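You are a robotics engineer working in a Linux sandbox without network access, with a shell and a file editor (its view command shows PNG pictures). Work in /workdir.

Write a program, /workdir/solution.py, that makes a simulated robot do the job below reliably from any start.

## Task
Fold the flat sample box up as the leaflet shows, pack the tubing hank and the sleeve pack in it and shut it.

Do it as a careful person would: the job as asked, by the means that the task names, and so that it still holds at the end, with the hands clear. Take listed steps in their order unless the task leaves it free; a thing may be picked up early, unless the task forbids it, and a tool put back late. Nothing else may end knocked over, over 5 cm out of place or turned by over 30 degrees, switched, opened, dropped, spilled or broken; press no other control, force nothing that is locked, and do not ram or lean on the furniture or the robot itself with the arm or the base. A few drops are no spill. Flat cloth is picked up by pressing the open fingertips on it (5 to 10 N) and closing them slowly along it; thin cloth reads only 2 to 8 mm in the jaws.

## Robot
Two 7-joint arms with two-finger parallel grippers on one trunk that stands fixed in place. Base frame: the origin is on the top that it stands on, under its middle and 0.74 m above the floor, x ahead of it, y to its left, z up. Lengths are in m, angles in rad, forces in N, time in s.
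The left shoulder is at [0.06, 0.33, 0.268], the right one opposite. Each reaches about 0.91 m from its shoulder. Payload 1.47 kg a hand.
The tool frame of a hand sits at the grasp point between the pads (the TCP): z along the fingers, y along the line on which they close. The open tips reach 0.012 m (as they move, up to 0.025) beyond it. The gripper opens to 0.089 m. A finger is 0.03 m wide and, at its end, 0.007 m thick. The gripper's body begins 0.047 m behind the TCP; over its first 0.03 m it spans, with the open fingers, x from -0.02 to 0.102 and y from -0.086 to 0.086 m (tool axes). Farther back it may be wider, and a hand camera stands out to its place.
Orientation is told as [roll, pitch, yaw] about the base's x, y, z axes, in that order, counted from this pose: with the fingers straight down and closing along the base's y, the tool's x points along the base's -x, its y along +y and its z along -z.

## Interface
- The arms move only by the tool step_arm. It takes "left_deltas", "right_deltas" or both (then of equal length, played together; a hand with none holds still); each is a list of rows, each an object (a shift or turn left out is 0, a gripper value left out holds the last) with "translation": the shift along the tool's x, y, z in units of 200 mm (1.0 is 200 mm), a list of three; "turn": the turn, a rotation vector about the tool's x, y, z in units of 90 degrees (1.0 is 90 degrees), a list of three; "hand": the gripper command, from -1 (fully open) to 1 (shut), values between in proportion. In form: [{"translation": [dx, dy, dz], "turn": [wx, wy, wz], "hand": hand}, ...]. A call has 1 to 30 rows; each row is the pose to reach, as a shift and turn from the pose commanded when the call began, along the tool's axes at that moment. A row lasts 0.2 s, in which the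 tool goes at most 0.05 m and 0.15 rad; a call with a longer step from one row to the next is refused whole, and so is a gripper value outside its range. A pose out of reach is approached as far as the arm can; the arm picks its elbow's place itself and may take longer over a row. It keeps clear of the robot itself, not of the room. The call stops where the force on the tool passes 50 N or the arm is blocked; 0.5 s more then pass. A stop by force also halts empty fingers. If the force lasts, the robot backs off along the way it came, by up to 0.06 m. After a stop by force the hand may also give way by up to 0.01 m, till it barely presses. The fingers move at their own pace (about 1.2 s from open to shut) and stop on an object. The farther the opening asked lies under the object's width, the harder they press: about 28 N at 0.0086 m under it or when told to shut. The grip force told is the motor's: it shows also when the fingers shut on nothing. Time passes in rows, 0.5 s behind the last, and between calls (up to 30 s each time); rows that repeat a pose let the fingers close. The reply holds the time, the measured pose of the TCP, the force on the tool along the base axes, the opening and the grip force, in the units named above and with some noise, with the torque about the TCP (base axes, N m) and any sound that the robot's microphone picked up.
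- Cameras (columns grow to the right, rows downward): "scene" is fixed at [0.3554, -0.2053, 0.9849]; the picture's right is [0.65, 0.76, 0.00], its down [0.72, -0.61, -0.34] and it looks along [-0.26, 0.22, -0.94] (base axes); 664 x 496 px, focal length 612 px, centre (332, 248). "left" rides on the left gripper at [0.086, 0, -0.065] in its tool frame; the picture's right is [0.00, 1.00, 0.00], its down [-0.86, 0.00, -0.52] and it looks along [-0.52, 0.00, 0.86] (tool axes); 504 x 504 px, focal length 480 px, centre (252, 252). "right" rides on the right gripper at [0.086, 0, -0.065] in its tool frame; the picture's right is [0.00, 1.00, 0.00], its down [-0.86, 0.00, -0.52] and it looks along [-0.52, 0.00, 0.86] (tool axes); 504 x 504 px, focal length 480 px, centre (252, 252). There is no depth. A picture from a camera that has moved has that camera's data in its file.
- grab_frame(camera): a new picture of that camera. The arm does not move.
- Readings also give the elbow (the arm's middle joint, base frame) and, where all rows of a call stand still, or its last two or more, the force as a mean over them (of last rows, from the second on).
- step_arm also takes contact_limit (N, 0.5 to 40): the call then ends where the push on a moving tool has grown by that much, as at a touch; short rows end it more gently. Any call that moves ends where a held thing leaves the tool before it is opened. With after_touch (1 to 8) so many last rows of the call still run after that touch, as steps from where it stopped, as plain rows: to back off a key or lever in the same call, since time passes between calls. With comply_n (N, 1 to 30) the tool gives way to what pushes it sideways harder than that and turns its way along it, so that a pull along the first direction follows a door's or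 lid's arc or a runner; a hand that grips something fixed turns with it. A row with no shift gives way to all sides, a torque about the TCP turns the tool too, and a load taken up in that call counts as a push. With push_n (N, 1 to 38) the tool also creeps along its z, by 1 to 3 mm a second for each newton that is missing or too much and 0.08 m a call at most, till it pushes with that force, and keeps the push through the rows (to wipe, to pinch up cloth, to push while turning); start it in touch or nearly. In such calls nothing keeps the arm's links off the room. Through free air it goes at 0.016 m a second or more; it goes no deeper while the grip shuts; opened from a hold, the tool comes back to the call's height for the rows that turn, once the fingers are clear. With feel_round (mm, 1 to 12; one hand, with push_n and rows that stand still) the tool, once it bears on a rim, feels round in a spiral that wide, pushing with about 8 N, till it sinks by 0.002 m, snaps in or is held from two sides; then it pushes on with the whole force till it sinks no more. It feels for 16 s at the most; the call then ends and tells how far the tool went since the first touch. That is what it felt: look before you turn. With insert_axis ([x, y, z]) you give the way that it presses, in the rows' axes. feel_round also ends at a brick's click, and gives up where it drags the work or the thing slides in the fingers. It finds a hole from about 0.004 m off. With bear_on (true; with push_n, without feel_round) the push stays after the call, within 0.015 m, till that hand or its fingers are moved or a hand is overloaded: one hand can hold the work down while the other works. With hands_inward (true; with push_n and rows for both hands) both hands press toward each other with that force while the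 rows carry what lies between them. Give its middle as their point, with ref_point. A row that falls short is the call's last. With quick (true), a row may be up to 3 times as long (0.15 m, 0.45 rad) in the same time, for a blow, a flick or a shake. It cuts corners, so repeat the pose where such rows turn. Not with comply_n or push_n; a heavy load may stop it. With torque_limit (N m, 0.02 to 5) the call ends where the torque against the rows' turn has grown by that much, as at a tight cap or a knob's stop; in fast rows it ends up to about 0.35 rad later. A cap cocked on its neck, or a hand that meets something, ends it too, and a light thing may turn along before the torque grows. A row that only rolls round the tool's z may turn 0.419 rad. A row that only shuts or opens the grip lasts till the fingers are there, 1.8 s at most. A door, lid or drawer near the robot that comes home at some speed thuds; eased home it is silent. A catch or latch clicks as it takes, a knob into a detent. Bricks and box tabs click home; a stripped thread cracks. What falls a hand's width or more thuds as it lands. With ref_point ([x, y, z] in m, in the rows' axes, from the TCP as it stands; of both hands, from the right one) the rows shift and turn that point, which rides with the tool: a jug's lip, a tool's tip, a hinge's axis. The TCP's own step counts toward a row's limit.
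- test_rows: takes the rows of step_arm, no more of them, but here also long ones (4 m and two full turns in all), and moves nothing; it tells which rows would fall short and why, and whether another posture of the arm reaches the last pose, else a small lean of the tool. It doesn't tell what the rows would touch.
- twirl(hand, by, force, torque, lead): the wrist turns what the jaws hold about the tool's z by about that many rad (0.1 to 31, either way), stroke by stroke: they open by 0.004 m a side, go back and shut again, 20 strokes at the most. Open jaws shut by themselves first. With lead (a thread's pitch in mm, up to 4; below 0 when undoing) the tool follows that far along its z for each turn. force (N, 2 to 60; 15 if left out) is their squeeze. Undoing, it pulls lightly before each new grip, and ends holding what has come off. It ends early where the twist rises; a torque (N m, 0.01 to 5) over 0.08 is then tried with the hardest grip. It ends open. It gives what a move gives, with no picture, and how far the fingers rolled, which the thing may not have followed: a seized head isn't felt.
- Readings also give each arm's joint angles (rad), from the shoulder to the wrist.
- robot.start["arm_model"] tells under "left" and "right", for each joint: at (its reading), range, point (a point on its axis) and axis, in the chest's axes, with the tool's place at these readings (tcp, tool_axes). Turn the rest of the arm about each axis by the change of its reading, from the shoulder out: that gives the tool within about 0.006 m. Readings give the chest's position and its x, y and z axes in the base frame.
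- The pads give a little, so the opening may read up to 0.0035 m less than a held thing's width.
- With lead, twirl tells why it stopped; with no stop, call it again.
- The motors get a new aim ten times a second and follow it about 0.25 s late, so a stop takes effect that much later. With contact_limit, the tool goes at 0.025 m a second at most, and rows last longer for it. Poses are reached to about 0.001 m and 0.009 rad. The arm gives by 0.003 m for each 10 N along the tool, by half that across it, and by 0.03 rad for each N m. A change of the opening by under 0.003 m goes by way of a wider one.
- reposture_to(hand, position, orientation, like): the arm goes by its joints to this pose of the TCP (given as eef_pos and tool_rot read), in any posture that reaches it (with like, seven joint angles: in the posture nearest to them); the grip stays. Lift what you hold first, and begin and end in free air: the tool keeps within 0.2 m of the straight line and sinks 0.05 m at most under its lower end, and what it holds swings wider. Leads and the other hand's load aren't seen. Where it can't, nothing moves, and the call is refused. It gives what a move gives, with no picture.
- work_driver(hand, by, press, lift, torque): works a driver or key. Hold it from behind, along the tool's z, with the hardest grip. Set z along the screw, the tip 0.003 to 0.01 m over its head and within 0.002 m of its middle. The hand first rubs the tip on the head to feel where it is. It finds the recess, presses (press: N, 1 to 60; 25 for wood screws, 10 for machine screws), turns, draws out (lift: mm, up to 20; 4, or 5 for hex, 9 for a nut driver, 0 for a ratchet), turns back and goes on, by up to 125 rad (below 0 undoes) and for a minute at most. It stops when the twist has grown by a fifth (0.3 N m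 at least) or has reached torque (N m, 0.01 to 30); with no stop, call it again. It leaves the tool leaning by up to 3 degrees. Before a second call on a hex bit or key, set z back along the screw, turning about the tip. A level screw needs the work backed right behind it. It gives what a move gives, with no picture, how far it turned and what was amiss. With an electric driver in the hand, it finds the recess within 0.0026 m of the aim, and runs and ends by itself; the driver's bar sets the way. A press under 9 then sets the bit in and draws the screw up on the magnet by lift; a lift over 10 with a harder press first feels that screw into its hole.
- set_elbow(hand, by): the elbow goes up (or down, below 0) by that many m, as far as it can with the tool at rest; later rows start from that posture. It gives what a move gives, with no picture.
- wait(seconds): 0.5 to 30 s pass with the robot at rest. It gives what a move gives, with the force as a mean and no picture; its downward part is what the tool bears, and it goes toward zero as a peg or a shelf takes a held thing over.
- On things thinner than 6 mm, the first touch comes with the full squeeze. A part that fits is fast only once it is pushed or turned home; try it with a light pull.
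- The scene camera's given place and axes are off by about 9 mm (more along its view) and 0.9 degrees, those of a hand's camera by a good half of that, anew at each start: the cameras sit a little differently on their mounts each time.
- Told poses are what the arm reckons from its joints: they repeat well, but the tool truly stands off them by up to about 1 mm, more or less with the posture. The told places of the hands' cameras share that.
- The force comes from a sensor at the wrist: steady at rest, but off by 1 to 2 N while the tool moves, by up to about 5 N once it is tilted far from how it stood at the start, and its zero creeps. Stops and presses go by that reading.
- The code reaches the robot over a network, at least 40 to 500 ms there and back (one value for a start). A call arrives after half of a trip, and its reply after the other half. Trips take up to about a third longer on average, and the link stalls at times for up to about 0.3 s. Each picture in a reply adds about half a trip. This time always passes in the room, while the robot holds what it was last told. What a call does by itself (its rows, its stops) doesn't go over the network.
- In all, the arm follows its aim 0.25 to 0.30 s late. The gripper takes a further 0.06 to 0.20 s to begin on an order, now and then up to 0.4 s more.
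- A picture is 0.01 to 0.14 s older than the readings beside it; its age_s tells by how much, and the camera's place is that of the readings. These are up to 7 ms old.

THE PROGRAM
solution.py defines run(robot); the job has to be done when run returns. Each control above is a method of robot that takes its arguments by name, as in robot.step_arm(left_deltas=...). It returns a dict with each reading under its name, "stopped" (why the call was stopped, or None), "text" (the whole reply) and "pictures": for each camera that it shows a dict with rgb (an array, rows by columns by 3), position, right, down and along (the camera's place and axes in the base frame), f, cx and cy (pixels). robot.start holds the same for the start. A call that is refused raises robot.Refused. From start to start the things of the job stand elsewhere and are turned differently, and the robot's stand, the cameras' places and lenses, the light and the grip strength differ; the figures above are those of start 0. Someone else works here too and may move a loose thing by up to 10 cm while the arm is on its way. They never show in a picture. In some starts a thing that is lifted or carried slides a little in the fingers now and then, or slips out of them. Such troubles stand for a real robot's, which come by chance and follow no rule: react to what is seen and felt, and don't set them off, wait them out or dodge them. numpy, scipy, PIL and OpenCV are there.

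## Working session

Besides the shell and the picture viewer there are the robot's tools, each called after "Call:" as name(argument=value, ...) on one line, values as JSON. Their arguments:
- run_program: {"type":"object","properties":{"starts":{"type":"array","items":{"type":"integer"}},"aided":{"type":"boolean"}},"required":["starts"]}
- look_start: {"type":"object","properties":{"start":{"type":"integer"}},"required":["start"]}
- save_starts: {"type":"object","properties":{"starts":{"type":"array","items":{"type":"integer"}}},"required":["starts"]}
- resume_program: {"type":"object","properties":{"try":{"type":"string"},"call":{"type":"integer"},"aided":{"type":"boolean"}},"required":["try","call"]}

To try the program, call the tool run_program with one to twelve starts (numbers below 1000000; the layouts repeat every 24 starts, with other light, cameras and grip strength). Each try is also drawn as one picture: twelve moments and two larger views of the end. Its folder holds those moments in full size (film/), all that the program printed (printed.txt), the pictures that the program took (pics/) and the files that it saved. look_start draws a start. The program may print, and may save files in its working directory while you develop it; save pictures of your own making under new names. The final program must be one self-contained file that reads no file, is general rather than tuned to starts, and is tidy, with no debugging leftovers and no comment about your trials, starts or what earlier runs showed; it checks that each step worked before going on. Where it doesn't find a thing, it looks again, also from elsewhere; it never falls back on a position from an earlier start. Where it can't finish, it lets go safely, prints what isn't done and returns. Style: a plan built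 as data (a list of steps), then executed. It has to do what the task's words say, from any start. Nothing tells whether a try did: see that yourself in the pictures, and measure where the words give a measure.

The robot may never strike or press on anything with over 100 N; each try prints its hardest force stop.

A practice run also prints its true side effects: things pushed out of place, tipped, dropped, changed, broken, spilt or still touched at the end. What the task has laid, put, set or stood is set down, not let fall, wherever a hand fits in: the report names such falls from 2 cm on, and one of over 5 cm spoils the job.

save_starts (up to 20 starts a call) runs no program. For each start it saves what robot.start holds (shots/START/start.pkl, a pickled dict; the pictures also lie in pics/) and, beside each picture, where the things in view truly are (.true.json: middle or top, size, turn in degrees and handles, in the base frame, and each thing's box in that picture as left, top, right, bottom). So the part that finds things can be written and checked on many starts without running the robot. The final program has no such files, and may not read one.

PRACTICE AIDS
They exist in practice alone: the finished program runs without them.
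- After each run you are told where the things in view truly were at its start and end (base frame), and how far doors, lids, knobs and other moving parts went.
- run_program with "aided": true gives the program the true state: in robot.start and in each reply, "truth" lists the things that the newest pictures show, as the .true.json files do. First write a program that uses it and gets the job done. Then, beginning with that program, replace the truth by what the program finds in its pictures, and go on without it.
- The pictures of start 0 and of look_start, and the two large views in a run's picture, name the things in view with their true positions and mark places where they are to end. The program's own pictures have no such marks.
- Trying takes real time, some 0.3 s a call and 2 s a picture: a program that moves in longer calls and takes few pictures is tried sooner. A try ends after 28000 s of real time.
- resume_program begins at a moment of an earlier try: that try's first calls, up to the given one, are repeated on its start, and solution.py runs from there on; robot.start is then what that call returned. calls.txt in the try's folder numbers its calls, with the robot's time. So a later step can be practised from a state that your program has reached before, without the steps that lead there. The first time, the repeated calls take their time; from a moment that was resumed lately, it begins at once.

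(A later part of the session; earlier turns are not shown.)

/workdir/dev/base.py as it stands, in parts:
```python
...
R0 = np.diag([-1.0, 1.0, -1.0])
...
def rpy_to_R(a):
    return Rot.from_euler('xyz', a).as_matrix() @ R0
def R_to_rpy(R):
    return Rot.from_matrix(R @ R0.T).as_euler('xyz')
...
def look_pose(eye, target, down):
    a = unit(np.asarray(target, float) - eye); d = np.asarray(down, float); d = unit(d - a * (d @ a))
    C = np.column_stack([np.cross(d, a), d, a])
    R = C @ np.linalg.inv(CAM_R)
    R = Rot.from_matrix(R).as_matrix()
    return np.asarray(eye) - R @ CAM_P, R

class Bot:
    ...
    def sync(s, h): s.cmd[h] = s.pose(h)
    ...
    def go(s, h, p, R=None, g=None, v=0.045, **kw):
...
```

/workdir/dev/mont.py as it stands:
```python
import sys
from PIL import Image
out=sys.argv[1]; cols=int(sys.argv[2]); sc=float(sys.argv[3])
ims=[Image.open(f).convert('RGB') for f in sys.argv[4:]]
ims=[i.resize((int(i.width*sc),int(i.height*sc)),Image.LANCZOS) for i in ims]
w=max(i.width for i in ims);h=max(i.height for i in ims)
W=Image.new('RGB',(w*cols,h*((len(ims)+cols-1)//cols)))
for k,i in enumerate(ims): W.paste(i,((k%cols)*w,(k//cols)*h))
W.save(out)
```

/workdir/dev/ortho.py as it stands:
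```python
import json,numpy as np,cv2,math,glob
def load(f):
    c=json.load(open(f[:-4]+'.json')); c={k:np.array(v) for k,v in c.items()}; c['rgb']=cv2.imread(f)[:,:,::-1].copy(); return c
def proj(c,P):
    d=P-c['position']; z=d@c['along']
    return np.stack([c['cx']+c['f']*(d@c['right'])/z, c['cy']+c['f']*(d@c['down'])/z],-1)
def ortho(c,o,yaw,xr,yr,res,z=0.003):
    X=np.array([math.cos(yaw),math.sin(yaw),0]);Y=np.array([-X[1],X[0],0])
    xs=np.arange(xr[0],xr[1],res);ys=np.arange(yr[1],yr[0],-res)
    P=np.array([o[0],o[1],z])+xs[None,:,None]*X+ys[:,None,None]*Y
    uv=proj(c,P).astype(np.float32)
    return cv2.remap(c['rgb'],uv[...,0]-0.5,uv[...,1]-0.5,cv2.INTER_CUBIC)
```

View /workdir/pics/a.png

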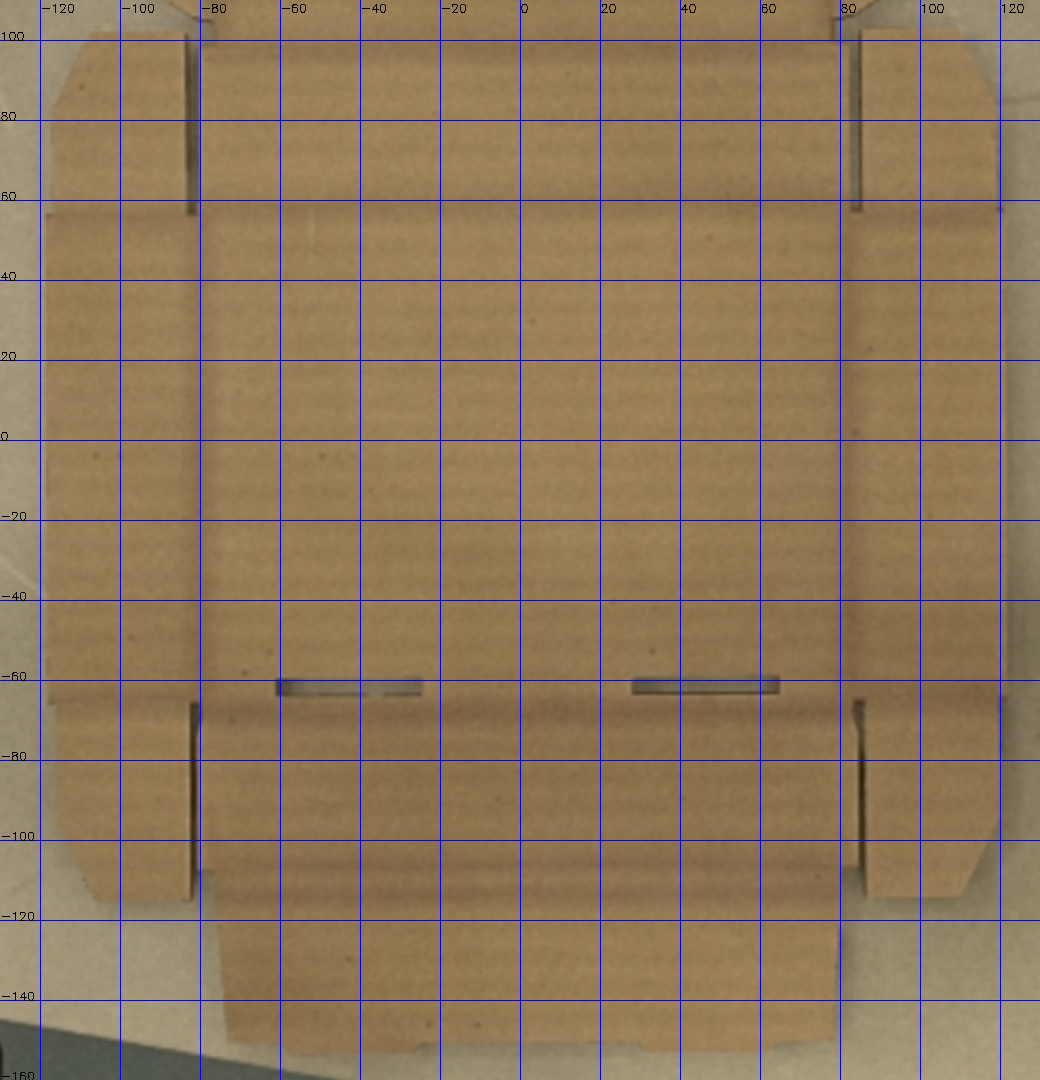

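View /workdir/pics/b.png

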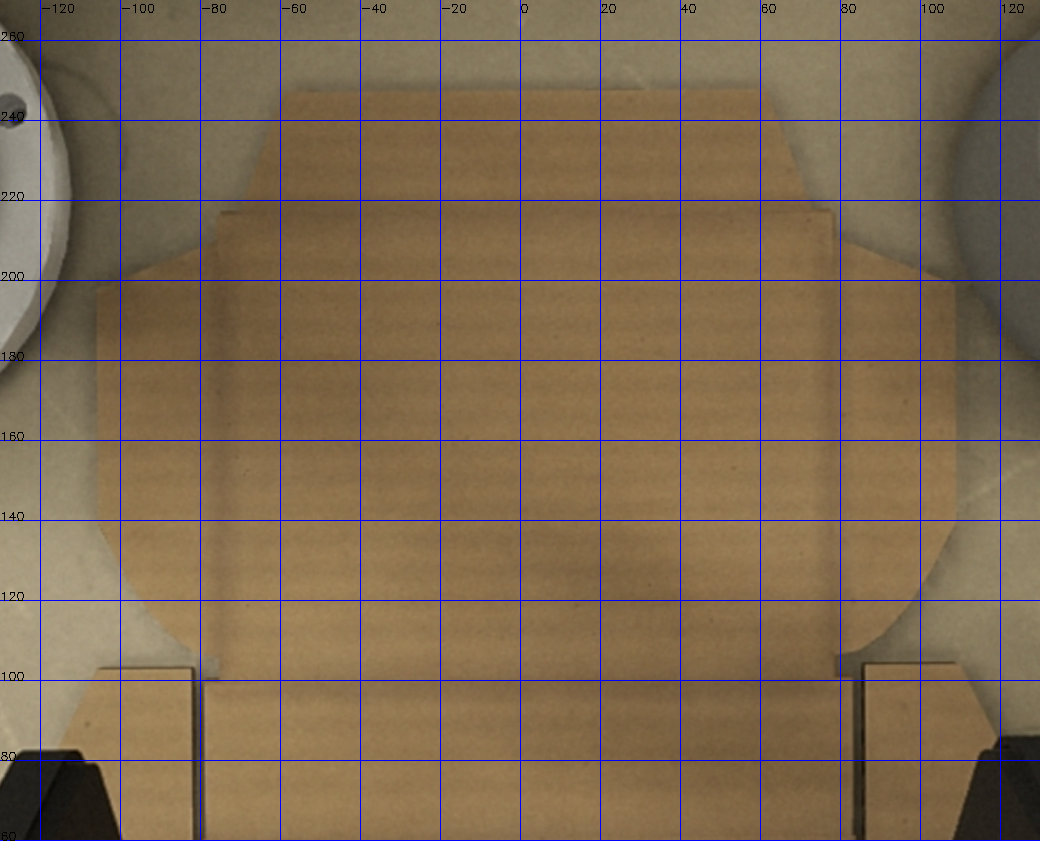

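```bash
cd /workdir; cat >> dev/base.py <<'EOF'
def rp(b, h, p, R, like=None):
    try:
        kw = {} if like is None else {'like': like}
        b.last = b.r.reposture_to(hand=h, position=list(map(float,p)), orientation=list(map(float,R_to_rpy(R))), **kw); b.sync(h)
        return True
    except b.r.Refused as e:
        print('refused', e); return False
EOF
cat > dev/e3.py <<'EOF'
def run(robot):
    b = Bot(robot)
    b.go('left', [0.35, 0.3, 0.3])
    rp(b, 'right', [0.42, -0.1, 0.2], R0)
    b.go('right', [0.42, -0.1, 0.2], g=1); b.go('right', [0.42, -0.1, 0.2], g=1)
    rp(b, 'left', *look_pose(np.array([0.42, 0.1, 0.22]), [0.42, -0.1, 0.22], [0, 0, -1])); robot.grab_frame(camera='left')
    print(b.last['text'])
    b.go('right', [0.42, -0.1, 0.2], rpy_to_R([0,0,-math.pi/2]));  robot.grab_frame(camera='left')
    b.go('right', [0.42, -0.1, 0.2], g=-1); robot.grab_frame(camera='left')
    b.go('right', [0.42, -0.3, 0.3])
    rp(b, 'left', *look_pose(np.array([0.25, 0.1, 0.15]), [0.0, 0, 0.08], [0, 0, -1])); robot.grab_frame(camera='left')
EOF
cat dev/base.py dev/e3.py > solution.py
```

```text
(no output)
```

Call:
run_program(starts=[0])

```text
start 0: the program ran to its end; ended at 16 s after 13 calls; force stops 1, the hardest at 50 N; side effects: none; picture: runs/006_start0/film.png
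truly, at the start (base frame, m): flat sample box middle [0.168, -0.045, 0.002], turned 58.0 degrees; tubing hank middle [0.191, -0.287, 0.009], turned -128.0 degrees; flat sample box inside top [0.166, -0.044, 0.003], turned 58.0 degrees; sleeve pack middle [0.202, 0.204, 0.013], turned 30.0 degrees; flat sample box right front ear middle [0.293, -0.005, 0.002], turned to -0.0 degrees (shut 90.0, open 0.0); flat sample box right side middle [0.221, 0.041, 0.002], turned to 0.0 degrees (shut 90.0, open 0.0); flat sample box inner wall middle [0.277, -0.114, 0.002], turned to 0.0 degrees (shut 90.0, open 0.0); flat sample box wall top middle [0.258, -0.102, 0.002], turned to -0.0 degrees (shut 90.0, open 0.0); flat sample box front wall middle [0.239, -0.09, 0.002], turned to -0.0 degrees (shut 90.0, open 0.0); flat sample box left front ear middle [0.186, -0.176, 0.002], turned to -0.0 degrees (shut 90.0, open 0.0); flat sample box right back ear middle [0.15, 0.084, 0.002], turned to 0.0 degrees (shut 90.0, open 0.0); flat sample box back wall middle [0.096, -0.001, 0.002], turned to -0.0 degrees (shut 90.0, open 0.0)
truly, at the end (base frame, m): flat sample box middle [0.168, -0.045, 0.002], turned 58.0 degrees; tubing hank middle [0.191, -0.287, 0.009], turned -128.0 degrees; flat sample box inside top [0.166, -0.044, 0.003], turned 58.0 degrees; sleeve pack middle [0.202, 0.204, 0.013], turned 30.0 degrees; flat sample box right back ear middle [0.15, 0.084, 0.002], turned to 0.0 degrees (shut 90.0, open 0.0); flat sample box right side middle [0.221, 0.041, 0.002], turned to 0.0 degrees (shut 90.0, open 0.0); flat sample box right lid wing middle [0.076, 0.119, 0.002], turned to 0.0 degrees (shut 90.0, open 0.0); flat sample box back wall middle [0.096, -0.001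, 0.002], turned to -0.0 degrees (shut 90.0, open 0.0); flat sample box right front ear middle [0.293, -0.005, 0.002], turned to -0.0 degrees (shut 90.0, open 0.0); flat sample box lid middle [0.03, 0.04, 0.002], turned to -0.0 degrees (shut 90.0, open 0.0); flat sample box front wall middle [0.239, -0.09, 0.002], turned to -0.0 degrees (shut 90.0, open 0.0); flat sample box lid flap middle [-0.033, 0.079, 0.002], turned to 0.0 degrees (shut 90.0, open 0.0); flat sample box wall top middle [0.258, -0.102, 0.002], turned to -0.0 degrees (shut 90.0, open 0.0); flat sample box inner wall middle [0.277, -0.114, 0.002], turned to 0.0 degrees (shut 90.0, open 0.0); flat sample box left back ear middle [0.044, -0.087, 0.002], turned to 0.0 degrees (shut 90.0, open 0.0); flat sample box left lid wing middle [-0.021, -0.036, 0.002], turned to 0.0 degrees (shut 90.0, open 0.0)
truly, parts that move: flat sample box right front ear turns from 90 (shut) to 0 (open) degrees: -0 at the start, -0 to -0 on the way, -0 at the end; flat sample box right side turns from 90 (shut) to 0 (open) degrees: 0 at the start, 0 to 0 on the way, 0 at the end; flat sample box inner wall turns from 90 (shut) to 0 (open) degrees: 0 at the start, 0 to 0 on the way, 0 at the end; flat sample box wall top turns from 90 (shut) to 0 (open) degrees: -0 at the start, -0 to -0 on the way, -0 at the end; flat sample box front wall turns from 90 (shut) to 0 (open) degrees: -0 at the start, -0 to -0 on the way, -0 at the end; flat sample box left front ear turns from 90 (shut) to 0 (open) degrees: -0 at the start, -0 to -0 on the way, -0 at the end; flat sample box right back ear turns from 90 (shut) to 0 (open) degrees: 0 at the start, 0 to 0 on the way, 0 at the end; flat sample box back wall turns from 90 (shut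) to 0 (open) degrees: -0 at the start, -0 to -0 on the way, -0 at the end
left err [-0.0003  0.0002 -0.0003] 0.002 [0.0, -0.3, -0.1] [0.391, -0.67, -0.213, 2.403, -0.133, 1.398, -2.894]
right err [-0.0004  0.0001 -0.0002] 0.004 [-0.1, 0.4, -0.2] [1.606, -0.204, -0.993, 2.243, -0.202, 1.021, -2.409]
right err [-0.0004  0.0001 -0.0002] 0.004 [0.0, 0.3, -0.1] [1.606, -0.204, -0.993, 2.243, -0.202, 1.021, -2.409]
refused it found no way there; nothing moved
time: 6.3
left_eef_pos: [0.35, 0.2995, 0.2998]
left_tool_rot: [0.002, 0.0, 0.002]
left_force: [0.2, -0.2, -0.4]
left_mean force: [0.12, -0.27, -0.21]
left_wrist_torque: [0.03, 0.04, 0.0]
left_finger_gap: 0.0887
left_grip_force: 0.0
left_joint angles: [0.393, -0.668, -0.211, 2.402, -0.134, 1.398, -2.892]
left_elbow: [-0.066, 0.3942, 0.5299]
right_eef_pos: [0.4196, -0.0999, 0.1998]
right_tool_rot: [0.0, -0.002, -0.003]
right_force: [0.0, 0.3, -0.1]
right_mean force: [-0.11, 0.36, -0.14]
right_wrist_torque: [-0.06, -0.01, 0.01]
right_finger_gap: 0.0
right_grip_force: 18.7
right_joint angles: [1.606, -0.204, -0.993, 2.243, -0.202, 1.021, -2.409]
right_elbow: [0.105, -0.36, 0.561]
right joints allow a turn about the tool's z of: [5.585, -1.222]
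chest position: [-0.0001, -0.0001, 0.2679]
chest axes: [[1.0, 0.0, 0.0], [0.0, 1.0, 0.0], [0.0, 0.0, 1.0]]
right err [-0.0006 -0.0003  0.0003] 0.006 [-0.2, 0.1, -0.3] [1.415, -0.166, -0.817, 2.246, -0.141, 1.012, -0.895]
right err [-0.0001  0.0002  0.    ] 0.003 [0.1, 0.3, -0.4] [1.414, -0.161, -0.817, 2.244, -0.138, 1.011, -0.895]
right err [ 0.0005 -0.0007 -0.0008] 0.004 [-0.2, 0.0, 0.1] [1.114, -0.628, -0.792, 2.206, -0.436, 1.421, -1.079]
```

```bash
cd /workdir; cat > dev/e3.py <<'EOF'
def run(robot):
    b = Bot(robot)
    b.go('left', [0.35, 0.3, 0.3])
    rp(b, 'right', [0.42, -0.1, 0.2], R0)
    b.go('right', [0.42, -0.1, 0.2], g=1); b.go('right', [0.42, -0.1, 0.2], g=1)
    rp(b, 'left', *look_pose(np.array([0.42, 0.17, 0.24]), [0.42, -0.1, 0.24], [0, 0, -1])); robot.grab_frame(camera='left')
    b.go('right', [0.42, -0.1, 0.2], rpy_to_R([0,0,-math.pi/2]));  robot.grab_frame(camera='left')
    b.go('right', [0.42, -0.1, 0.2], g=-1); robot.grab_frame(camera='left')
    b.go('right', [0.42, -0.3, 0.3])
    rp(b, 'left', *look_pose(np.array([0.28, 0.1, 0.22]), [0.0, 0, 0.08], [0, 0, -1])); robot.grab_frame(camera='left')
    print(b.last['stopped'])
EOF
cat dev/base.py dev/e3.py > solution.py
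```

```text
(no output)
```

Call:
run_program(starts=[0], aided=true)

```text
start 0: the program ran to its end; ended at 17 s after 13 calls; force stops 0; side effects: none; picture: runs/007_start0/film.png
truly, at the start (base frame, m): flat sample box middle [0.168, -0.045, 0.002], turned 58.0 degrees; tubing hank middle [0.191, -0.287, 0.009], turned -128.0 degrees; flat sample box inside top [0.166, -0.044, 0.003], turned 58.0 degrees; sleeve pack middle [0.202, 0.204, 0.013], turned 30.0 degrees; flat sample box right front ear middle [0.293, -0.005, 0.002], turned to -0.0 degrees (shut 90.0, open 0.0); flat sample box right side middle [0.221, 0.041, 0.002], turned to 0.0 degrees (shut 90.0, open 0.0); flat sample box inner wall middle [0.277, -0.114, 0.002], turned to 0.0 degrees (shut 90.0, open 0.0); flat sample box wall top middle [0.258, -0.102, 0.002], turned to -0.0 degrees (shut 90.0, open 0.0); flat sample box front wall middle [0.239, -0.09, 0.002], turned to -0.0 degrees (shut 90.0, open 0.0); flat sample box left front ear middle [0.186, -0.176, 0.002], turned to -0.0 degrees (shut 90.0, open 0.0); flat sample box right back ear middle [0.15, 0.084, 0.002], turned to 0.0 degrees (shut 90.0, open 0.0); flat sample box back wall middle [0.096, -0.001, 0.002], turned to -0.0 degrees (shut 90.0, open 0.0)
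truly, at the end (base frame, m): flat sample box middle [0.168, -0.045, 0.002], turned 58.0 degrees; tubing hank middle [0.191, -0.287, 0.009], turned -128.0 degrees; flat sample box inside top [0.166, -0.044, 0.003], turned 58.0 degrees; sleeve pack middle [0.202, 0.204, 0.013], turned 30.0 degrees; flat sample box right side middle [0.221, 0.041, 0.002], turned to 0.0 degrees (shut 90.0, open 0.0); flat sample box right back ear middle [0.15, 0.084, 0.002], turned to 0.0 degrees (shut 90.0, open 0.0); flat sample box right front ear middle [0.293, -0.005, 0.002], turned to -0.0 degrees (shut 90.0, open 0.0); flat sample box back wall middle [0.096, -0.001, 0.002], turned to -0.0 degrees (shut 90.0, open 0.0); flat sample box right lid wing middle [0.076, 0.119, 0.002], turned to 0.0 degrees (shut 90.0, open 0.0); flat sample box front wall middle [0.239, -0.09, 0.002], turned to -0.0 degrees (shut 90.0, open 0.0); flat sample box wall top middle [0.258, -0.102, 0.002], turned to -0.0 degrees (shut 90.0, open 0.0); flat sample box lid middle [0.03, 0.04, 0.002], turned to -0.0 degrees (shut 90.0, open 0.0); flat sample box inner wall middle [0.277, -0.114, 0.002], turned to 0.0 degrees (shut 90.0, open 0.0); flat sample box left side middle [0.114, -0.131, 0.002], turned to 0.0 degrees (shut 90.0, open 0.0); flat sample box left back ear middle [0.044, -0.087, 0.002], turned to 0.0 degrees (shut 90.0, open 0.0); flat sample box lid flap middle [-0.033, 0.079, 0.002], turned to 0.0 degrees (shut 90.0, open 0.0)
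truly, parts that move: flat sample box right front ear turns from 90 (shut) to 0 (open) degrees: -0 at the start, -0 to -0 on the way, -0 at the end; flat sample box right side turns from 90 (shut) to 0 (open) degrees: 0 at the start, 0 to 0 on the way, 0 at the end; flat sample box inner wall turns from 90 (shut) to 0 (open) degrees: 0 at the start, 0 to 0 on the way, 0 at the end; flat sample box wall top turns from 90 (shut) to 0 (open) degrees: -0 at the start, -0 to -0 on the way, -0 at the end; flat sample box front wall turns from 90 (shut) to 0 (open) degrees: -0 at the start, -0 to -0 on the way, -0 at the end; flat sample box left front ear turns from 90 (shut) to 0 (open) degrees: -0 at the start, -0 to -0 on the way, -0 at the end; flat sample box right back ear turns from 90 (shut) to 0 (open) degrees: 0 at the start, 0 to 0 on the way, 0 at the end; flat sample box back wall turns from 90 (shut) to 0 (open) degrees: -0 at the start, -0 to -0 on the way, -0 at the end
left err [-0.0003  0.0002 -0.0003] 0.002 [0.0, -0.3, -0.1] [0.391, -0.67, -0.213, 2.403, -0.133, 1.398, -2.894]
right err [ 0.0001 -0.0003  0.001 ] 0.004 [-0.3, 0.4, -0.1] [1.606, -0.204, -0.993, 2.239, -0.201, 1.025, -2.41]
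right err [ 0.     -0.0003  0.001 ] 0.004 [-0.2, 0.4, -0.1] [1.606, -0.204, -0.993, 2.239, -0.201, 1.025, -2.41]
refused it found no way there; nothing moved
right err [-0.0001 -0.0007 -0.0002] 0.005 [-0.2, 0.2, -0.3] [1.41, -0.166, -0.812, 2.248, -0.141, 1.007, -0.89]
right err [-0.0001 -0.0006 -0.0002] 0.005 [-0.1, 0.2, -0.4] [1.41, -0.166, -0.813, 2.248, -0.141, 1.007, -0.892]
right err [ 0.0002  0.0002 -0.0008] 0.005 [-0.3, 0.2, 0.1] [1.129, -0.641, -0.799, 2.206, -0.447, 1.424, -1.065]
None
```

```bash
cd /workdir; d=$(ls -d runs/* | tail -1); python3 dev/mont.py pics/a.png 2 1.5 $(ls $d/pics/*left.png | tail -4)
```

```text
(no output)
```

View /workdir/pics/a.png

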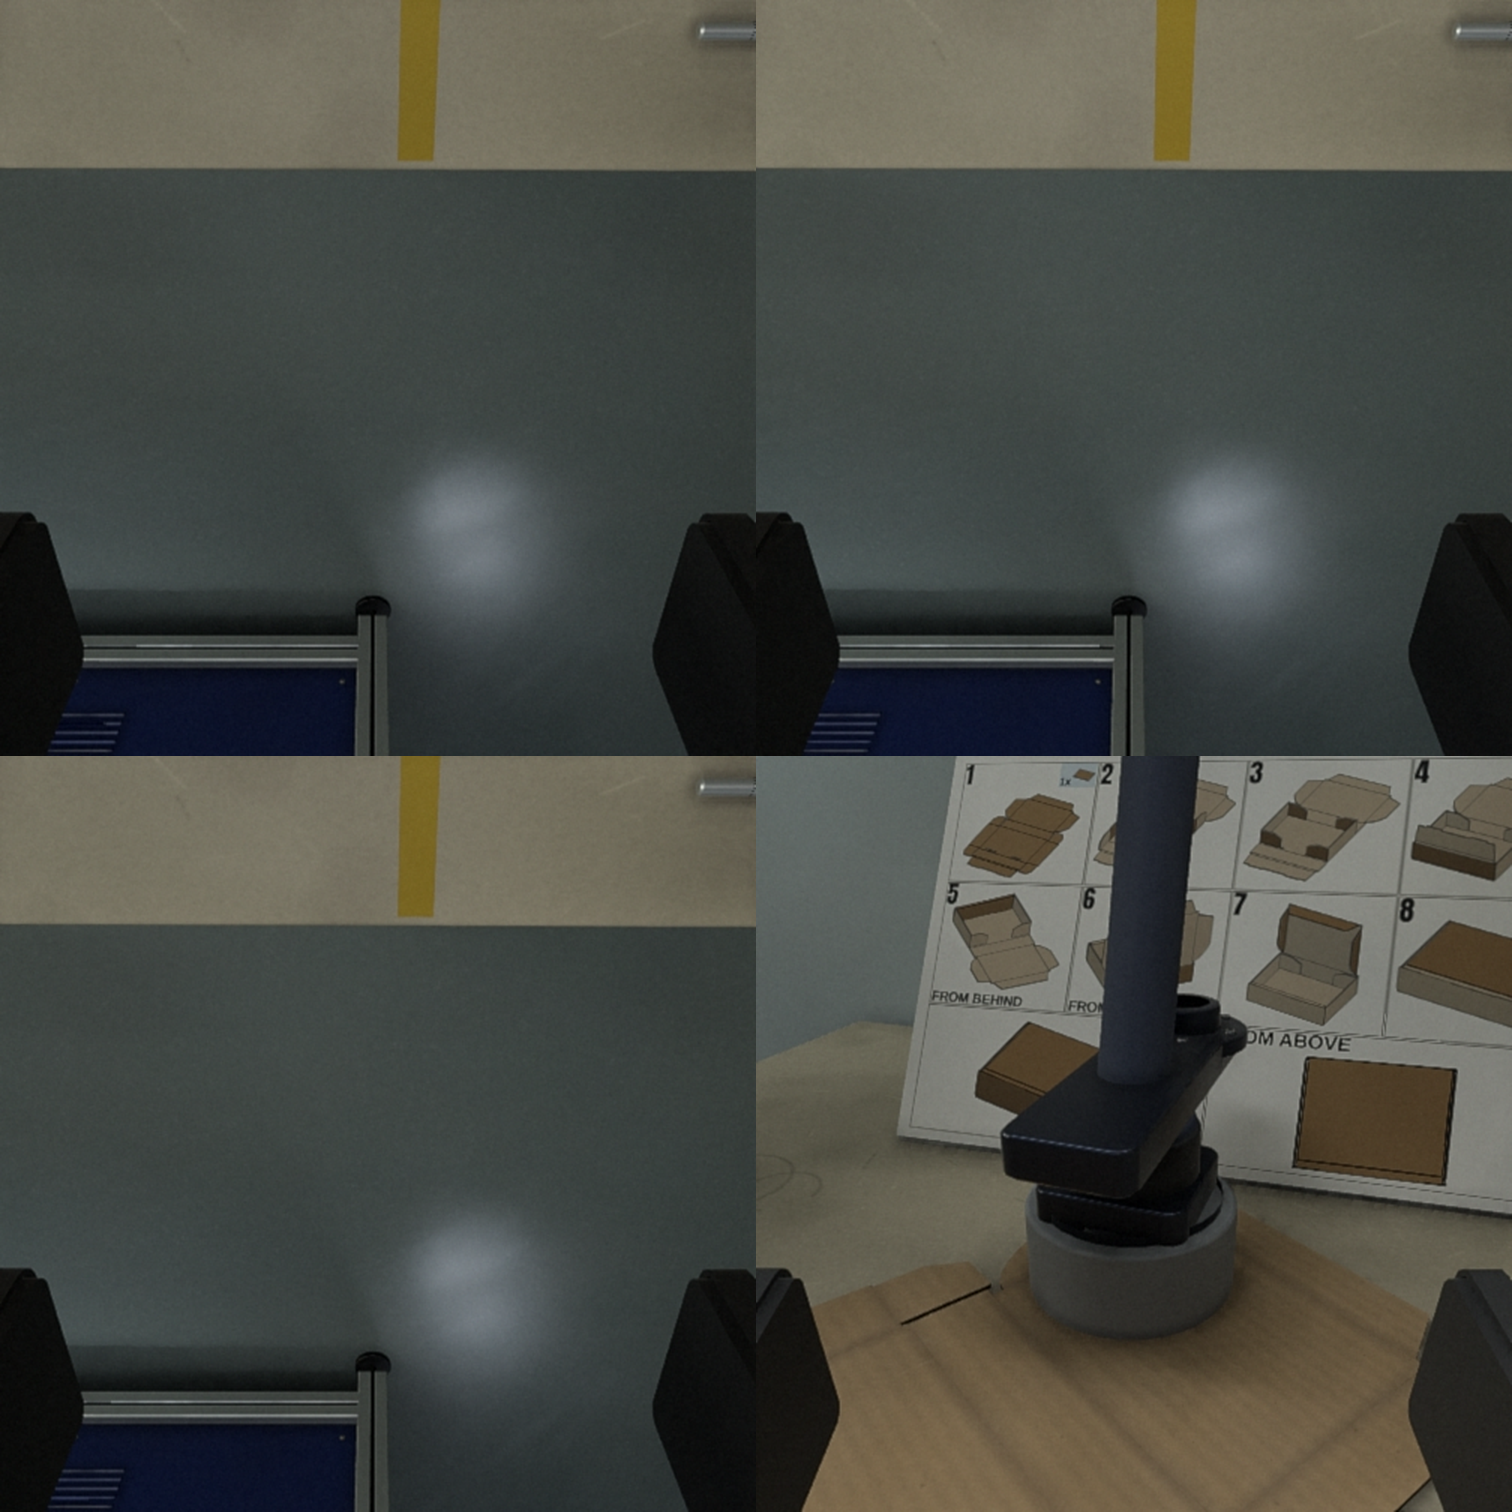

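```bash
cd /workdir
cat > dev/kin.py <<'EOF'
import numpy as np, pickle
from scipy.spatial.transform import Rotation as Rot
def rotm(a, t):
    K = np.array([[0, -a[2], a[1]], [a[2], 0, -a[0]], [-a[1], a[0], 0]])
    return np.eye(3) + np.sin(t) * K + (1 - np.cos(t)) * K @ K
class Kin:
    def __init__(s, start, h):
        m = start['arm_model'][h]; c = np.array(start['chest position'])
        s.q0 = np.array(m['at']); s.lim = np.array(m['range'])
        s.P = np.array(m['point']) + c; s.A = np.array([a / np.linalg.norm(a) for a in np.array(m['axis'])])
        s.t = np.array(m['tcp']) + c; s.R = Rot.from_matrix(np.array(m['tool_axes']).T).as_matrix()
    def fk(s, q):
        R = np.eye(3); t = np.zeros(3); P = []; A = []
        for i in range(7):
            P.append(R @ s.P[i] + t); A.append(R @ s.A[i])
            Q = rotm(s.A[i], q[i] - s.q0[i])
            t = t + R @ (s.P[i] - Q @ s.P[i]); R = R @ Q
        return R @ s.t + t, R @ s.R, np.array(P), np.array(A)
if __name__ == '__main__':
    d = pickle.load(open('/workdir/shots/0/start.pkl', 'rb'))
    np.set_printoptions(precision=4, suppress=True)
    for h in ('left', 'right'):
        k = Kin(d, h)
        p, R, P, A = k.fk(np.zeros(7)); print(h, p, '\n', R, '\n', np.c_[P, A])
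    k = Kin(d, 'left'); print(k.fk([-0.588, -1.016, 1.262, 2.44, 0.984, 1.328, 1.665])[0])
    k = Kin(d, 'right'); print(k.fk([2.182, -1.229, -1.899, 2.932, -0.038, 1.094, -2.019])[0])
EOF
python3 dev/kin.py
```

```text
left [-0.0412  0.33    1.1503] 
 [[-1.      0.      0.    ]
 [-0.     -1.     -0.0001]
 [ 0.     -0.0001  1.    ]] 
 [[ 0.0599  0.3299  0.2679  0.      0.     -1.    ]
 [ 0.0599  0.3299  0.2679 -0.      1.      0.    ]
 [ 0.0599  0.3299  0.5609  0.0001  0.     -1.    ]
 [ 0.1124  0.3299  0.561  -0.      1.      0.    ]
 [ 0.0349  0.3299  0.9035  0.      0.0001 -1.    ]
 [ 0.0349  0.3299  0.9035  0.      1.      0.0001]
 [-0.0411  0.3299  1.0005 -0.      0.0001 -1.    ]]
right [-0.041  -0.3301  1.1501] 
 [[-1.     -0.0001 -0.0002]
 [ 0.0001 -1.     -0.0001]
 [-0.0002 -0.0001  1.    ]] 
 [[ 0.0599 -0.3301  0.2679  0.      0.      1.    ]
 [ 0.0599 -0.3301  0.2679 -0.      1.      0.    ]
 [ 0.0599 -0.3301  0.5609 -0.0001 -0.      1.    ]
 [ 0.1124 -0.3301  0.561  -0.0001  1.     -0.    ]
 [ 0.0349 -0.3301  0.9034 -0.0001 -0.0001  1.    ]
 [ 0.0349 -0.3301  0.9034 -0.      1.      0.0001]
 [-0.0411 -0.3301  1.0003 -0.0002 -0.0001  1.    ]]
[0.2993 0.0502 0.1503]
[-0.0232 -0.1214  0.1635]
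```

```bash
cd /workdir; cat > dev/e3.py <<'EOF'
def run(robot):
    b = Bot(robot)
    b.go('left', [0.35, 0.3, 0.3])
    rp(b, 'right', [0.42, -0.1, 0.2], R0)
    b.go('right', [0.42, -0.1, 0.2], g=1); b.go('right', [0.42, -0.1, 0.2], g=1)
    rp(b, 'left', *look_pose(np.array([0.42, 0.15, 0.2]), [0.42, -0.1, 0.23], [0, 0, 1])); robot.grab_frame(camera='left')
    b.go('right', [0.42, -0.1, 0.2], rpy_to_R([0,0,-math.pi/2]));  robot.grab_frame(camera='left')
    b.go('right', [0.42, -0.1, 0.2], g=-1); robot.grab_frame(camera='left')
    robot.grab_frame(camera='right')
EOF
cat dev/base.py dev/e3.py > solution.py
```

```text
(no output)
```

Call:
run_program(starts=[5], aided=true)

```text
start 5: the program ran to its end; ended at 25 s after 11 calls; force stops 0; side effects: none; picture: runs/008_start5/film.png
truly, at the start (base frame, m): flat sample box middle [0.159, -0.019, 0.002], turned 99.0 degrees; tubing hank middle [0.196, -0.301, 0.009], turned -92.0 degrees; flat sample box inside top [0.158, -0.019, 0.003], turned 99.0 degrees; sleeve pack middle [0.106, 0.161, 0.013], turned 65.0 degrees; flat sample box inner wall middle [0.287, 0.001, 0.002], turned to 0.0 degrees (shut 90.0, open 0.0); flat sample box wall top middle [0.265, -0.002, 0.002], turned to -0.0 degrees (shut 90.0, open 0.0); flat sample box right front ear middle [0.227, 0.094, 0.002], turned to -0.0 degrees (shut 90.0, open 0.0); flat sample box front wall middle [0.242, -0.006, 0.002], turned to -0.0 degrees (shut 90.0, open 0.0); flat sample box left front ear middle [0.259, -0.106, 0.002], turned to -0.0 degrees (shut 90.0, open 0.0)
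truly, at the end (base frame, m): flat sample box middle [0.159, -0.019, 0.002], turned 99.0 degrees; tubing hank middle [0.196, -0.301, 0.009], turned -92.0 degrees; flat sample box inside top [0.158, -0.019, 0.003], turned 99.0 degrees; sleeve pack middle [0.106, 0.161, 0.013], turned 65.0 degrees; flat sample box left front ear middle [0.259, -0.106, 0.002], turned to -0.0 degrees (shut 90.0, open 0.0); flat sample box inner wall middle [0.287, 0.001, 0.002], turned to 0.0 degrees (shut 90.0, open 0.0); flat sample box left side middle [0.175, -0.119, 0.002], turned to 0.0 degrees (shut 90.0, open 0.0); flat sample box right front ear middle [0.227, 0.094, 0.002], turned to -0.0 degrees (shut 90.0, open 0.0); flat sample box right side middle [0.144, 0.081, 0.002], turned to 0.0 degrees (shut 90.0, open 0.0); flat sample box back wall middle [0.077, -0.032, 0.002], turned to -0.0 degrees (shut 90.0, open 0.0); flat sample box right back ear middle [0.062, 0.068, 0.002], turned to 0.0 degrees (shut 90.0, open 0.0)
truly, parts that move: flat sample box inner wall turns from 90 (shut) to 0 (open) degrees: 0 at the start, 0 to 0 on the way, 0 at the end; flat sample box wall top turns from 90 (shut) to 0 (open) degrees: -0 at the start, -0 to -0 on the way, -0 at the end; flat sample box right front ear turns from 90 (shut) to 0 (open) degrees: -0 at the start, -0 to -0 on the way, -0 at the end; flat sample box front wall turns from 90 (shut) to 0 (open) degrees: -0 at the start, -0 to -0 on the way, -0 at the end; flat sample box left front ear turns from 90 (shut) to 0 (open) degrees: -0 at the start, -0 to -0 on the way, -0 at the end; flat sample box right side turns from 90 (shut) to 0 (open) degrees: 0 at the start, 0 to 0 on the way, 0 at the end; flat sample box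 left side turns from 90 (shut) to 0 (open) degrees: 0 at the start, 0 to 0 on the way, 0 at the end; flat sample box left back ear turns from 90 (shut) to 0 (open) degrees: 0 at the start, 0 to 0 on the way, 0 at the end
left err [-0.001  -0.0008 -0.0003] 0.002 [0.0, -0.4, -0.2] [0.199, -0.656, -0.07, 2.409, -0.042, 1.386, -2.99]
right err [ 0.0007 -0.0005  0.0003] 0.002 [0.2, 0.3, -0.1] [0.845, -0.11, -0.271, 2.239, -0.037, 1.011, -2.548]
right err [ 0.0007 -0.0005  0.0003] 0.002 [0.2, 0.2, 0.0] [0.845, -0.11, -0.271, 2.239, -0.037, 1.011, -2.548]
right err [-0.0001 -0.0002 -0.0002] 0.006 [0.3, 0.3, 0.1] [0.733, -0.112, -0.159, 2.248, -0.023, 1.0, -0.981]
right err [-0.0002 -0.0002 -0.0002] 0.004 [0.3, 0.2, 0.0] [0.733, -0.113, -0.161, 2.25, -0.023, 1.0, -0.983]
```

```bash
cd /workdir; python3 - <<'EOF'
import sys; sys.path.insert(0,'dev')
from ortho import *
d=sorted(glob.glob('runs/*'))[-1]
fs=sorted(glob.glob(d+'/pics/*left.png'))[1:]
out=[]
for f in fs:
    c=load(f)
    xs=np.arange(-0.11,0.11,0.0004); zs=np.arange(0.17,-0.04,-0.0004)
    P=np.array([0.42,-0.1,0.2])+xs[None,:,None]*np.array([1,0,0])+zs[:,None,None]*np.array([0,0,1])
    uv=proj(c,P).astype(np.float32)
    im=cv2.remap(c['rgb'],uv[...,0],uv[...,1],cv2.INTER_CUBIC)
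    im=(255*(im/255.)**0.5).astype(np.uint8)
    for x in range(-100,110,20):
        u=int((x+110)*2.5); cv2.line(im,(u,0),(u,600),(0,0,255),1); cv2.putText(im,str(x),(u,12),0,0.35,(255,0,0))
    for y in range(-20,170,20):
        v=int((170-y)*2.5); cv2.line(im,(0,v),(600,v),(0,0,255),1); cv2.putText(im,str(y),(0,v),0,0.4,(255,0,0))
    out.append(im)
cv2.imwrite('pics/a.png',np.hstack(out)[:,:,::-1])
EOF
```

```text
(no output)
```

View /workdir/pics/a.png

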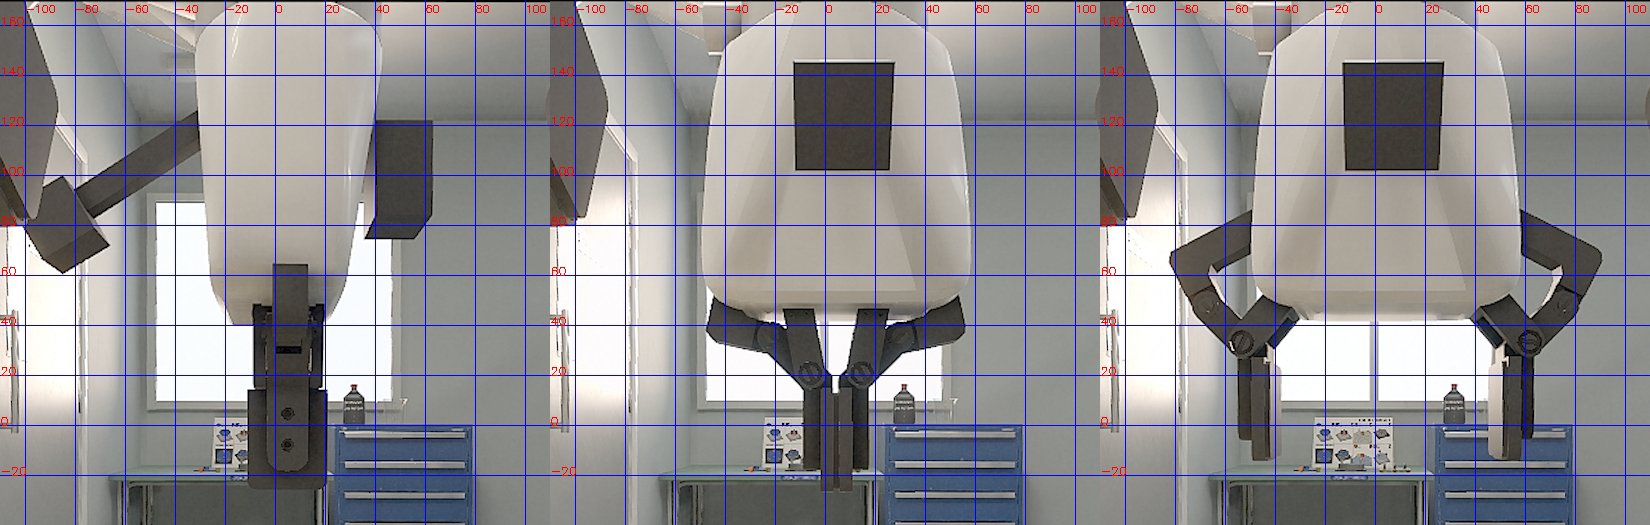

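```bash
cd /workdir
cat > dev/base.py <<'EOF'
import numpy as np, cv2, math, json
from scipy.spatial.transform import Rotation as Rot
np.set_printoptions(precision=1, suppress=True)
R0 = np.diag([-1.0, 1.0, -1.0])
TIP = 0.0235
rad = math.radians
def unit(v):
    v = np.asarray(v, float); return v / np.linalg.norm(v)
def rpy_to_R(a):
    return Rot.from_euler('xyz', a).as_matrix() @ R0
def R_to_rpy(R):
    return Rot.from_matrix(R @ R0.T).as_euler('xyz')
def Rz(d): return Rot.from_euler('z', d, degrees=True).as_matrix()
def Ry(d): return Rot.from_euler('y', d, degrees=True).as_matrix()
def Rx(d): return Rot.from_euler('x', d, degrees=True).as_matrix()
CAM_P = np.array([0.086, 0, -0.065])
CAM_R = np.column_stack([[0, 1, 0], [-0.855, 0, -0.5186], [-0.5186, 0, 0.855]])
def look_pose(eye, target, down):
    a = unit(np.asarray(target, float) - eye); d = np.asarray(down, float); d = unit(d - a * (d @ a))
    C = np.column_stack([np.cross(d, a), d, a])
    R = Rot.from_matrix(C @ np.linalg.inv(CAM_R)).as_matrix()
    return np.asarray(eye) - R @ CAM_P, R
def ori(cam, az=0, tilt=0):
    """camera side faces azimuth cam when upright; then the wrist leans by tilt toward azimuth az"""
    return Rz(az) @ Ry(tilt) @ Rz(-az) @ Rz(cam + 180) @ R0
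def tip_len(gap):
    s = (gap / 2 - 0.04446 + 0.035465) / 0.055
    return 0.055 * math.sqrt(1 - s * s) + 0.059098 + 0.0605 - 0.1498
SHORT = {'right side': 'RS', 'left side': 'LS', 'right front ear': 'RFE', 'left front ear': 'LFE', 'right back ear': 'RBE', 'left back ear': 'LBE',
         'front wall': 'FW', 'wall top': 'WT', 'inner wall': 'IW', 'back wall': 'BW', 'lid': 'LID', 'lid flap': 'FLAP', 'right lid wing': 'RW', 'left lid wing': 'LW'}
LOG = open('log.txt', 'w')
def log(*a):
    print(*a, file=LOG, flush=True)
class Bot:
    def __init__(s, robot):
        s.r = robot; s.last = robot.start; s.cmd = {}; s.o = np.zeros(3); s.F = np.eye(3); s.n = 0
        for h in ('left', 'right'): s.sync(h)
    def frame(s, c, yaw):
        s.o = np.array([c[0], c[1], 0.0]); s.F = Rz(yaw); s.yaw = yaw
    def frame_truth(s, truth=None):
        T = {t['name']: t for t in (truth or s.r.start['truth'])}
        bx = T['flat sample box']; s.frame(bx['centre'], bx['yaw'])
    def W(s, p): return s.o + s.F @ (np.asarray(p, float) / 1000)
    def B(s, p): return s.F.T @ (np.asarray(p) - s.o) * 1000
    def P(s, xyz, R, ref=(0, 0, TIP * 1000)):
        R = s.F @ R
        return s.W(xyz) - R @ (np.asarray(ref, float) / 1000), R
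    def pose(s, h):
        return np.array(s.last[h + '_eef_pos']), rpy_to_R(s.last[h + '_tool_rot'])
    def tip(s, h, ref=(0, 0, TIP * 1000)):
        p, R = s.pose(h); return s.B(p + R @ (np.asarray(ref, float) / 1000))
    def force(s, h): return s.F.T @ np.array(s.last.get(h + '_mean force', s.last[h + '_force']))
    def sync(s, h): s.cmd[h] = s.pose(h)
    def steps(s, a, b, v, w):
        rv = Rot.from_matrix(a[1].T @ b[1]).as_rotvec()
        return max(1, math.ceil(np.linalg.norm(b[0] - a[0]) / v), math.ceil(np.linalg.norm(rv) / w))
    def interp(s, a, b, n):
        rv = Rot.from_matrix(a[1].T @ b[1]).as_rotvec(); out = []
        ta, tb = a[0] + a[1][:, 2] * TIP, b[0] + b[1][:, 2] * TIP
        for k in range(1, n + 1):
            R = a[1] @ Rot.from_rotvec(rv * k / n).as_matrix()
            out.append((ta + (tb - ta) * k / n - R[:, 2] * TIP, R))
        return out
    def rows(s, h, poses, g=None):
        p0, R = s.cmd[h]; out = []
        for p, Q in poses:
            row = {'translation': list(map(float, R.T @ (p - p0) / 0.2)), 'turn': list(map(float, Rot.from_matrix(R.T @ Q).as_rotvec() / (math.pi / 2)))}
            if g is not None: row['hand'] = g
            out.append(row)
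        return out
    def move(s, v=40, w=0.13, g={}, hold=0, tag='', **kw):
        paths = {h: kw.pop(h) for h in ('left', 'right') if h in kw}
        paths = {h: (p if isinstance(p, list) else [p]) for h, p in paths.items()}
        cur = {h: s.cmd[h] for h in paths}; seq = {h: [] for h in paths}
        for k in range(max(map(len, paths.values()))):
            nxt = {h: p[min(k, len(p) - 1)] for h, p in paths.items()}
            n = max(s.steps(cur[h], nxt[h], v / 1000, w) for h in paths)
            for h in paths: seq[h] += s.interp(cur[h], nxt[h], n)
            cur = nxt
        for h in paths: seq[h] += [cur[h]] * hold
        N = len(next(iter(seq.values())))
        for i in range(0, N, 20):
            s.last = s.r.step_arm(**{h + '_deltas': s.rows(h, seq[h][i:i + 20], g.get(h)) for h in paths}, **kw); s.n += 1
            for h in paths: s.cmd[h] = seq[h][i:i + 20][-1]
            if s.last['stopped']:
                log('  stopped', s.last['stopped'][:150])
                for h in paths: s.sync(h)
                break
        for h in paths:
            q, Q = s.pose(h)
            e = s.F.T @ (q + Q[:, 2] * TIP - cur[h][0] - cur[h][1][:, 2] * TIP) * 1000
            ea = np.linalg.norm(Rot.from_matrix(Q.T @ cur[h][1]).as_rotvec())
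            log(f'#{s.n}', tag, h[0], 'tip', s.tip(h), 'err', e, '%.3f' % ea, 'F', s.force(h), 'gap %.1f' % (s.last[h + '_finger_gap'] * 1000))
            if np.linalg.norm(e) > 10 or ea > 0.06: s.sync(h); log('   q', s.last[h + '_joint angles'], [l for l in s.last['text'].split('\n') if not l.startswith(('left_', 'right_', 'chest', 'time'))])
        for l in s.last['text'].split('\n'):
            if 'sound' in l or 'click' in l or 'heard' in l: log('   ', l)
        return s.last
    def grip(s, h, gap):
        s.move(**{h: s.cmd[h]}, g={h: 1 - 2 * gap / 88.7}, tag='grip')
    def rp(s, h, pose, like=None):
        s.n += 1
        try:
            kw = {} if like is None else {'like': like}
            s.last = s.r.reposture_to(hand=h, position=list(map(float, pose[0])), orientation=list(map(float, R_to_rpy(pose[1]))), **kw); s.sync(h)
            log(f'#{s.n} rp', h[0], s.tip(h), s.last[h + '_joint angles'], s.last['stopped'])
            return True
        except s.r.Refused as e:
            log('refused', e); return False
    def see(s, *cams):
        out = {}
        for c in cams:
            r = s.r.grab_frame(camera=c); s.n += 1
            for t in r.get('truth', []):
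                n = t['name'].replace('flat sample box ', '')
                if n in SHORT: out[SHORT[n]] = round(t['now'])
                if n == 'flat sample box': out['box'] = (np.round(s.B(t['centre'])).tolist(), t['yaw'], t['tilt']); s.seen = t
        log(f'#{s.n} SEE', out)
        return out
EOF
cat > dev/e4.py <<'EOF'
def run(robot):
    b = Bot(robot); b.frame_truth(); P = b.P
    Lo = ori(-90, 0, 15); Ro = ori(-90, 180, 10)
    b.rp('left', P([50, 0, 120], Lo)); b.rp('right', P([-135, 0, 120], Ro))
    b.grip('left', 0); b.grip('right', 0)
    b.move(left=P([50, 0, 12], Lo), right=P([-135, 0, 12], Ro), hold=2)
    b.move(left=P([50, 0, -2], Lo), contact_limit=12, v=2)
    b.move(right=P([-135, 0, -4], Ro), contact_limit=4, v=2)
    z = b.tip('right')[2]
    b.move(right=P([-135, 0, z + 1], Ro), v=2, hold=2)
    b.move(right=P([-120, 0, z + 1], Ro), v=1, contact_limit=3)
    x = b.tip('right')[0]
    b.see('right')
    for a in (5, 10, 20, 30):
        b.move(right=P([x + 0.5 + 39 * (1 - math.cos(rad(a))), 0, z + 1 + 39 * math.sin(rad(a))], Ro), v=1, hold=2)
        b.see('right')
EOF
cat dev/base.py dev/e4.py > solution.py; cat > dev/last.sh <<'EOF'
#!/bin/bash
d=$(ls -d /workdir/runs/* | tail -1); echo $d; cat $(find $d -name log.txt)
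EOF
chmod +x dev/last.sh
```

```text
(no output)
```

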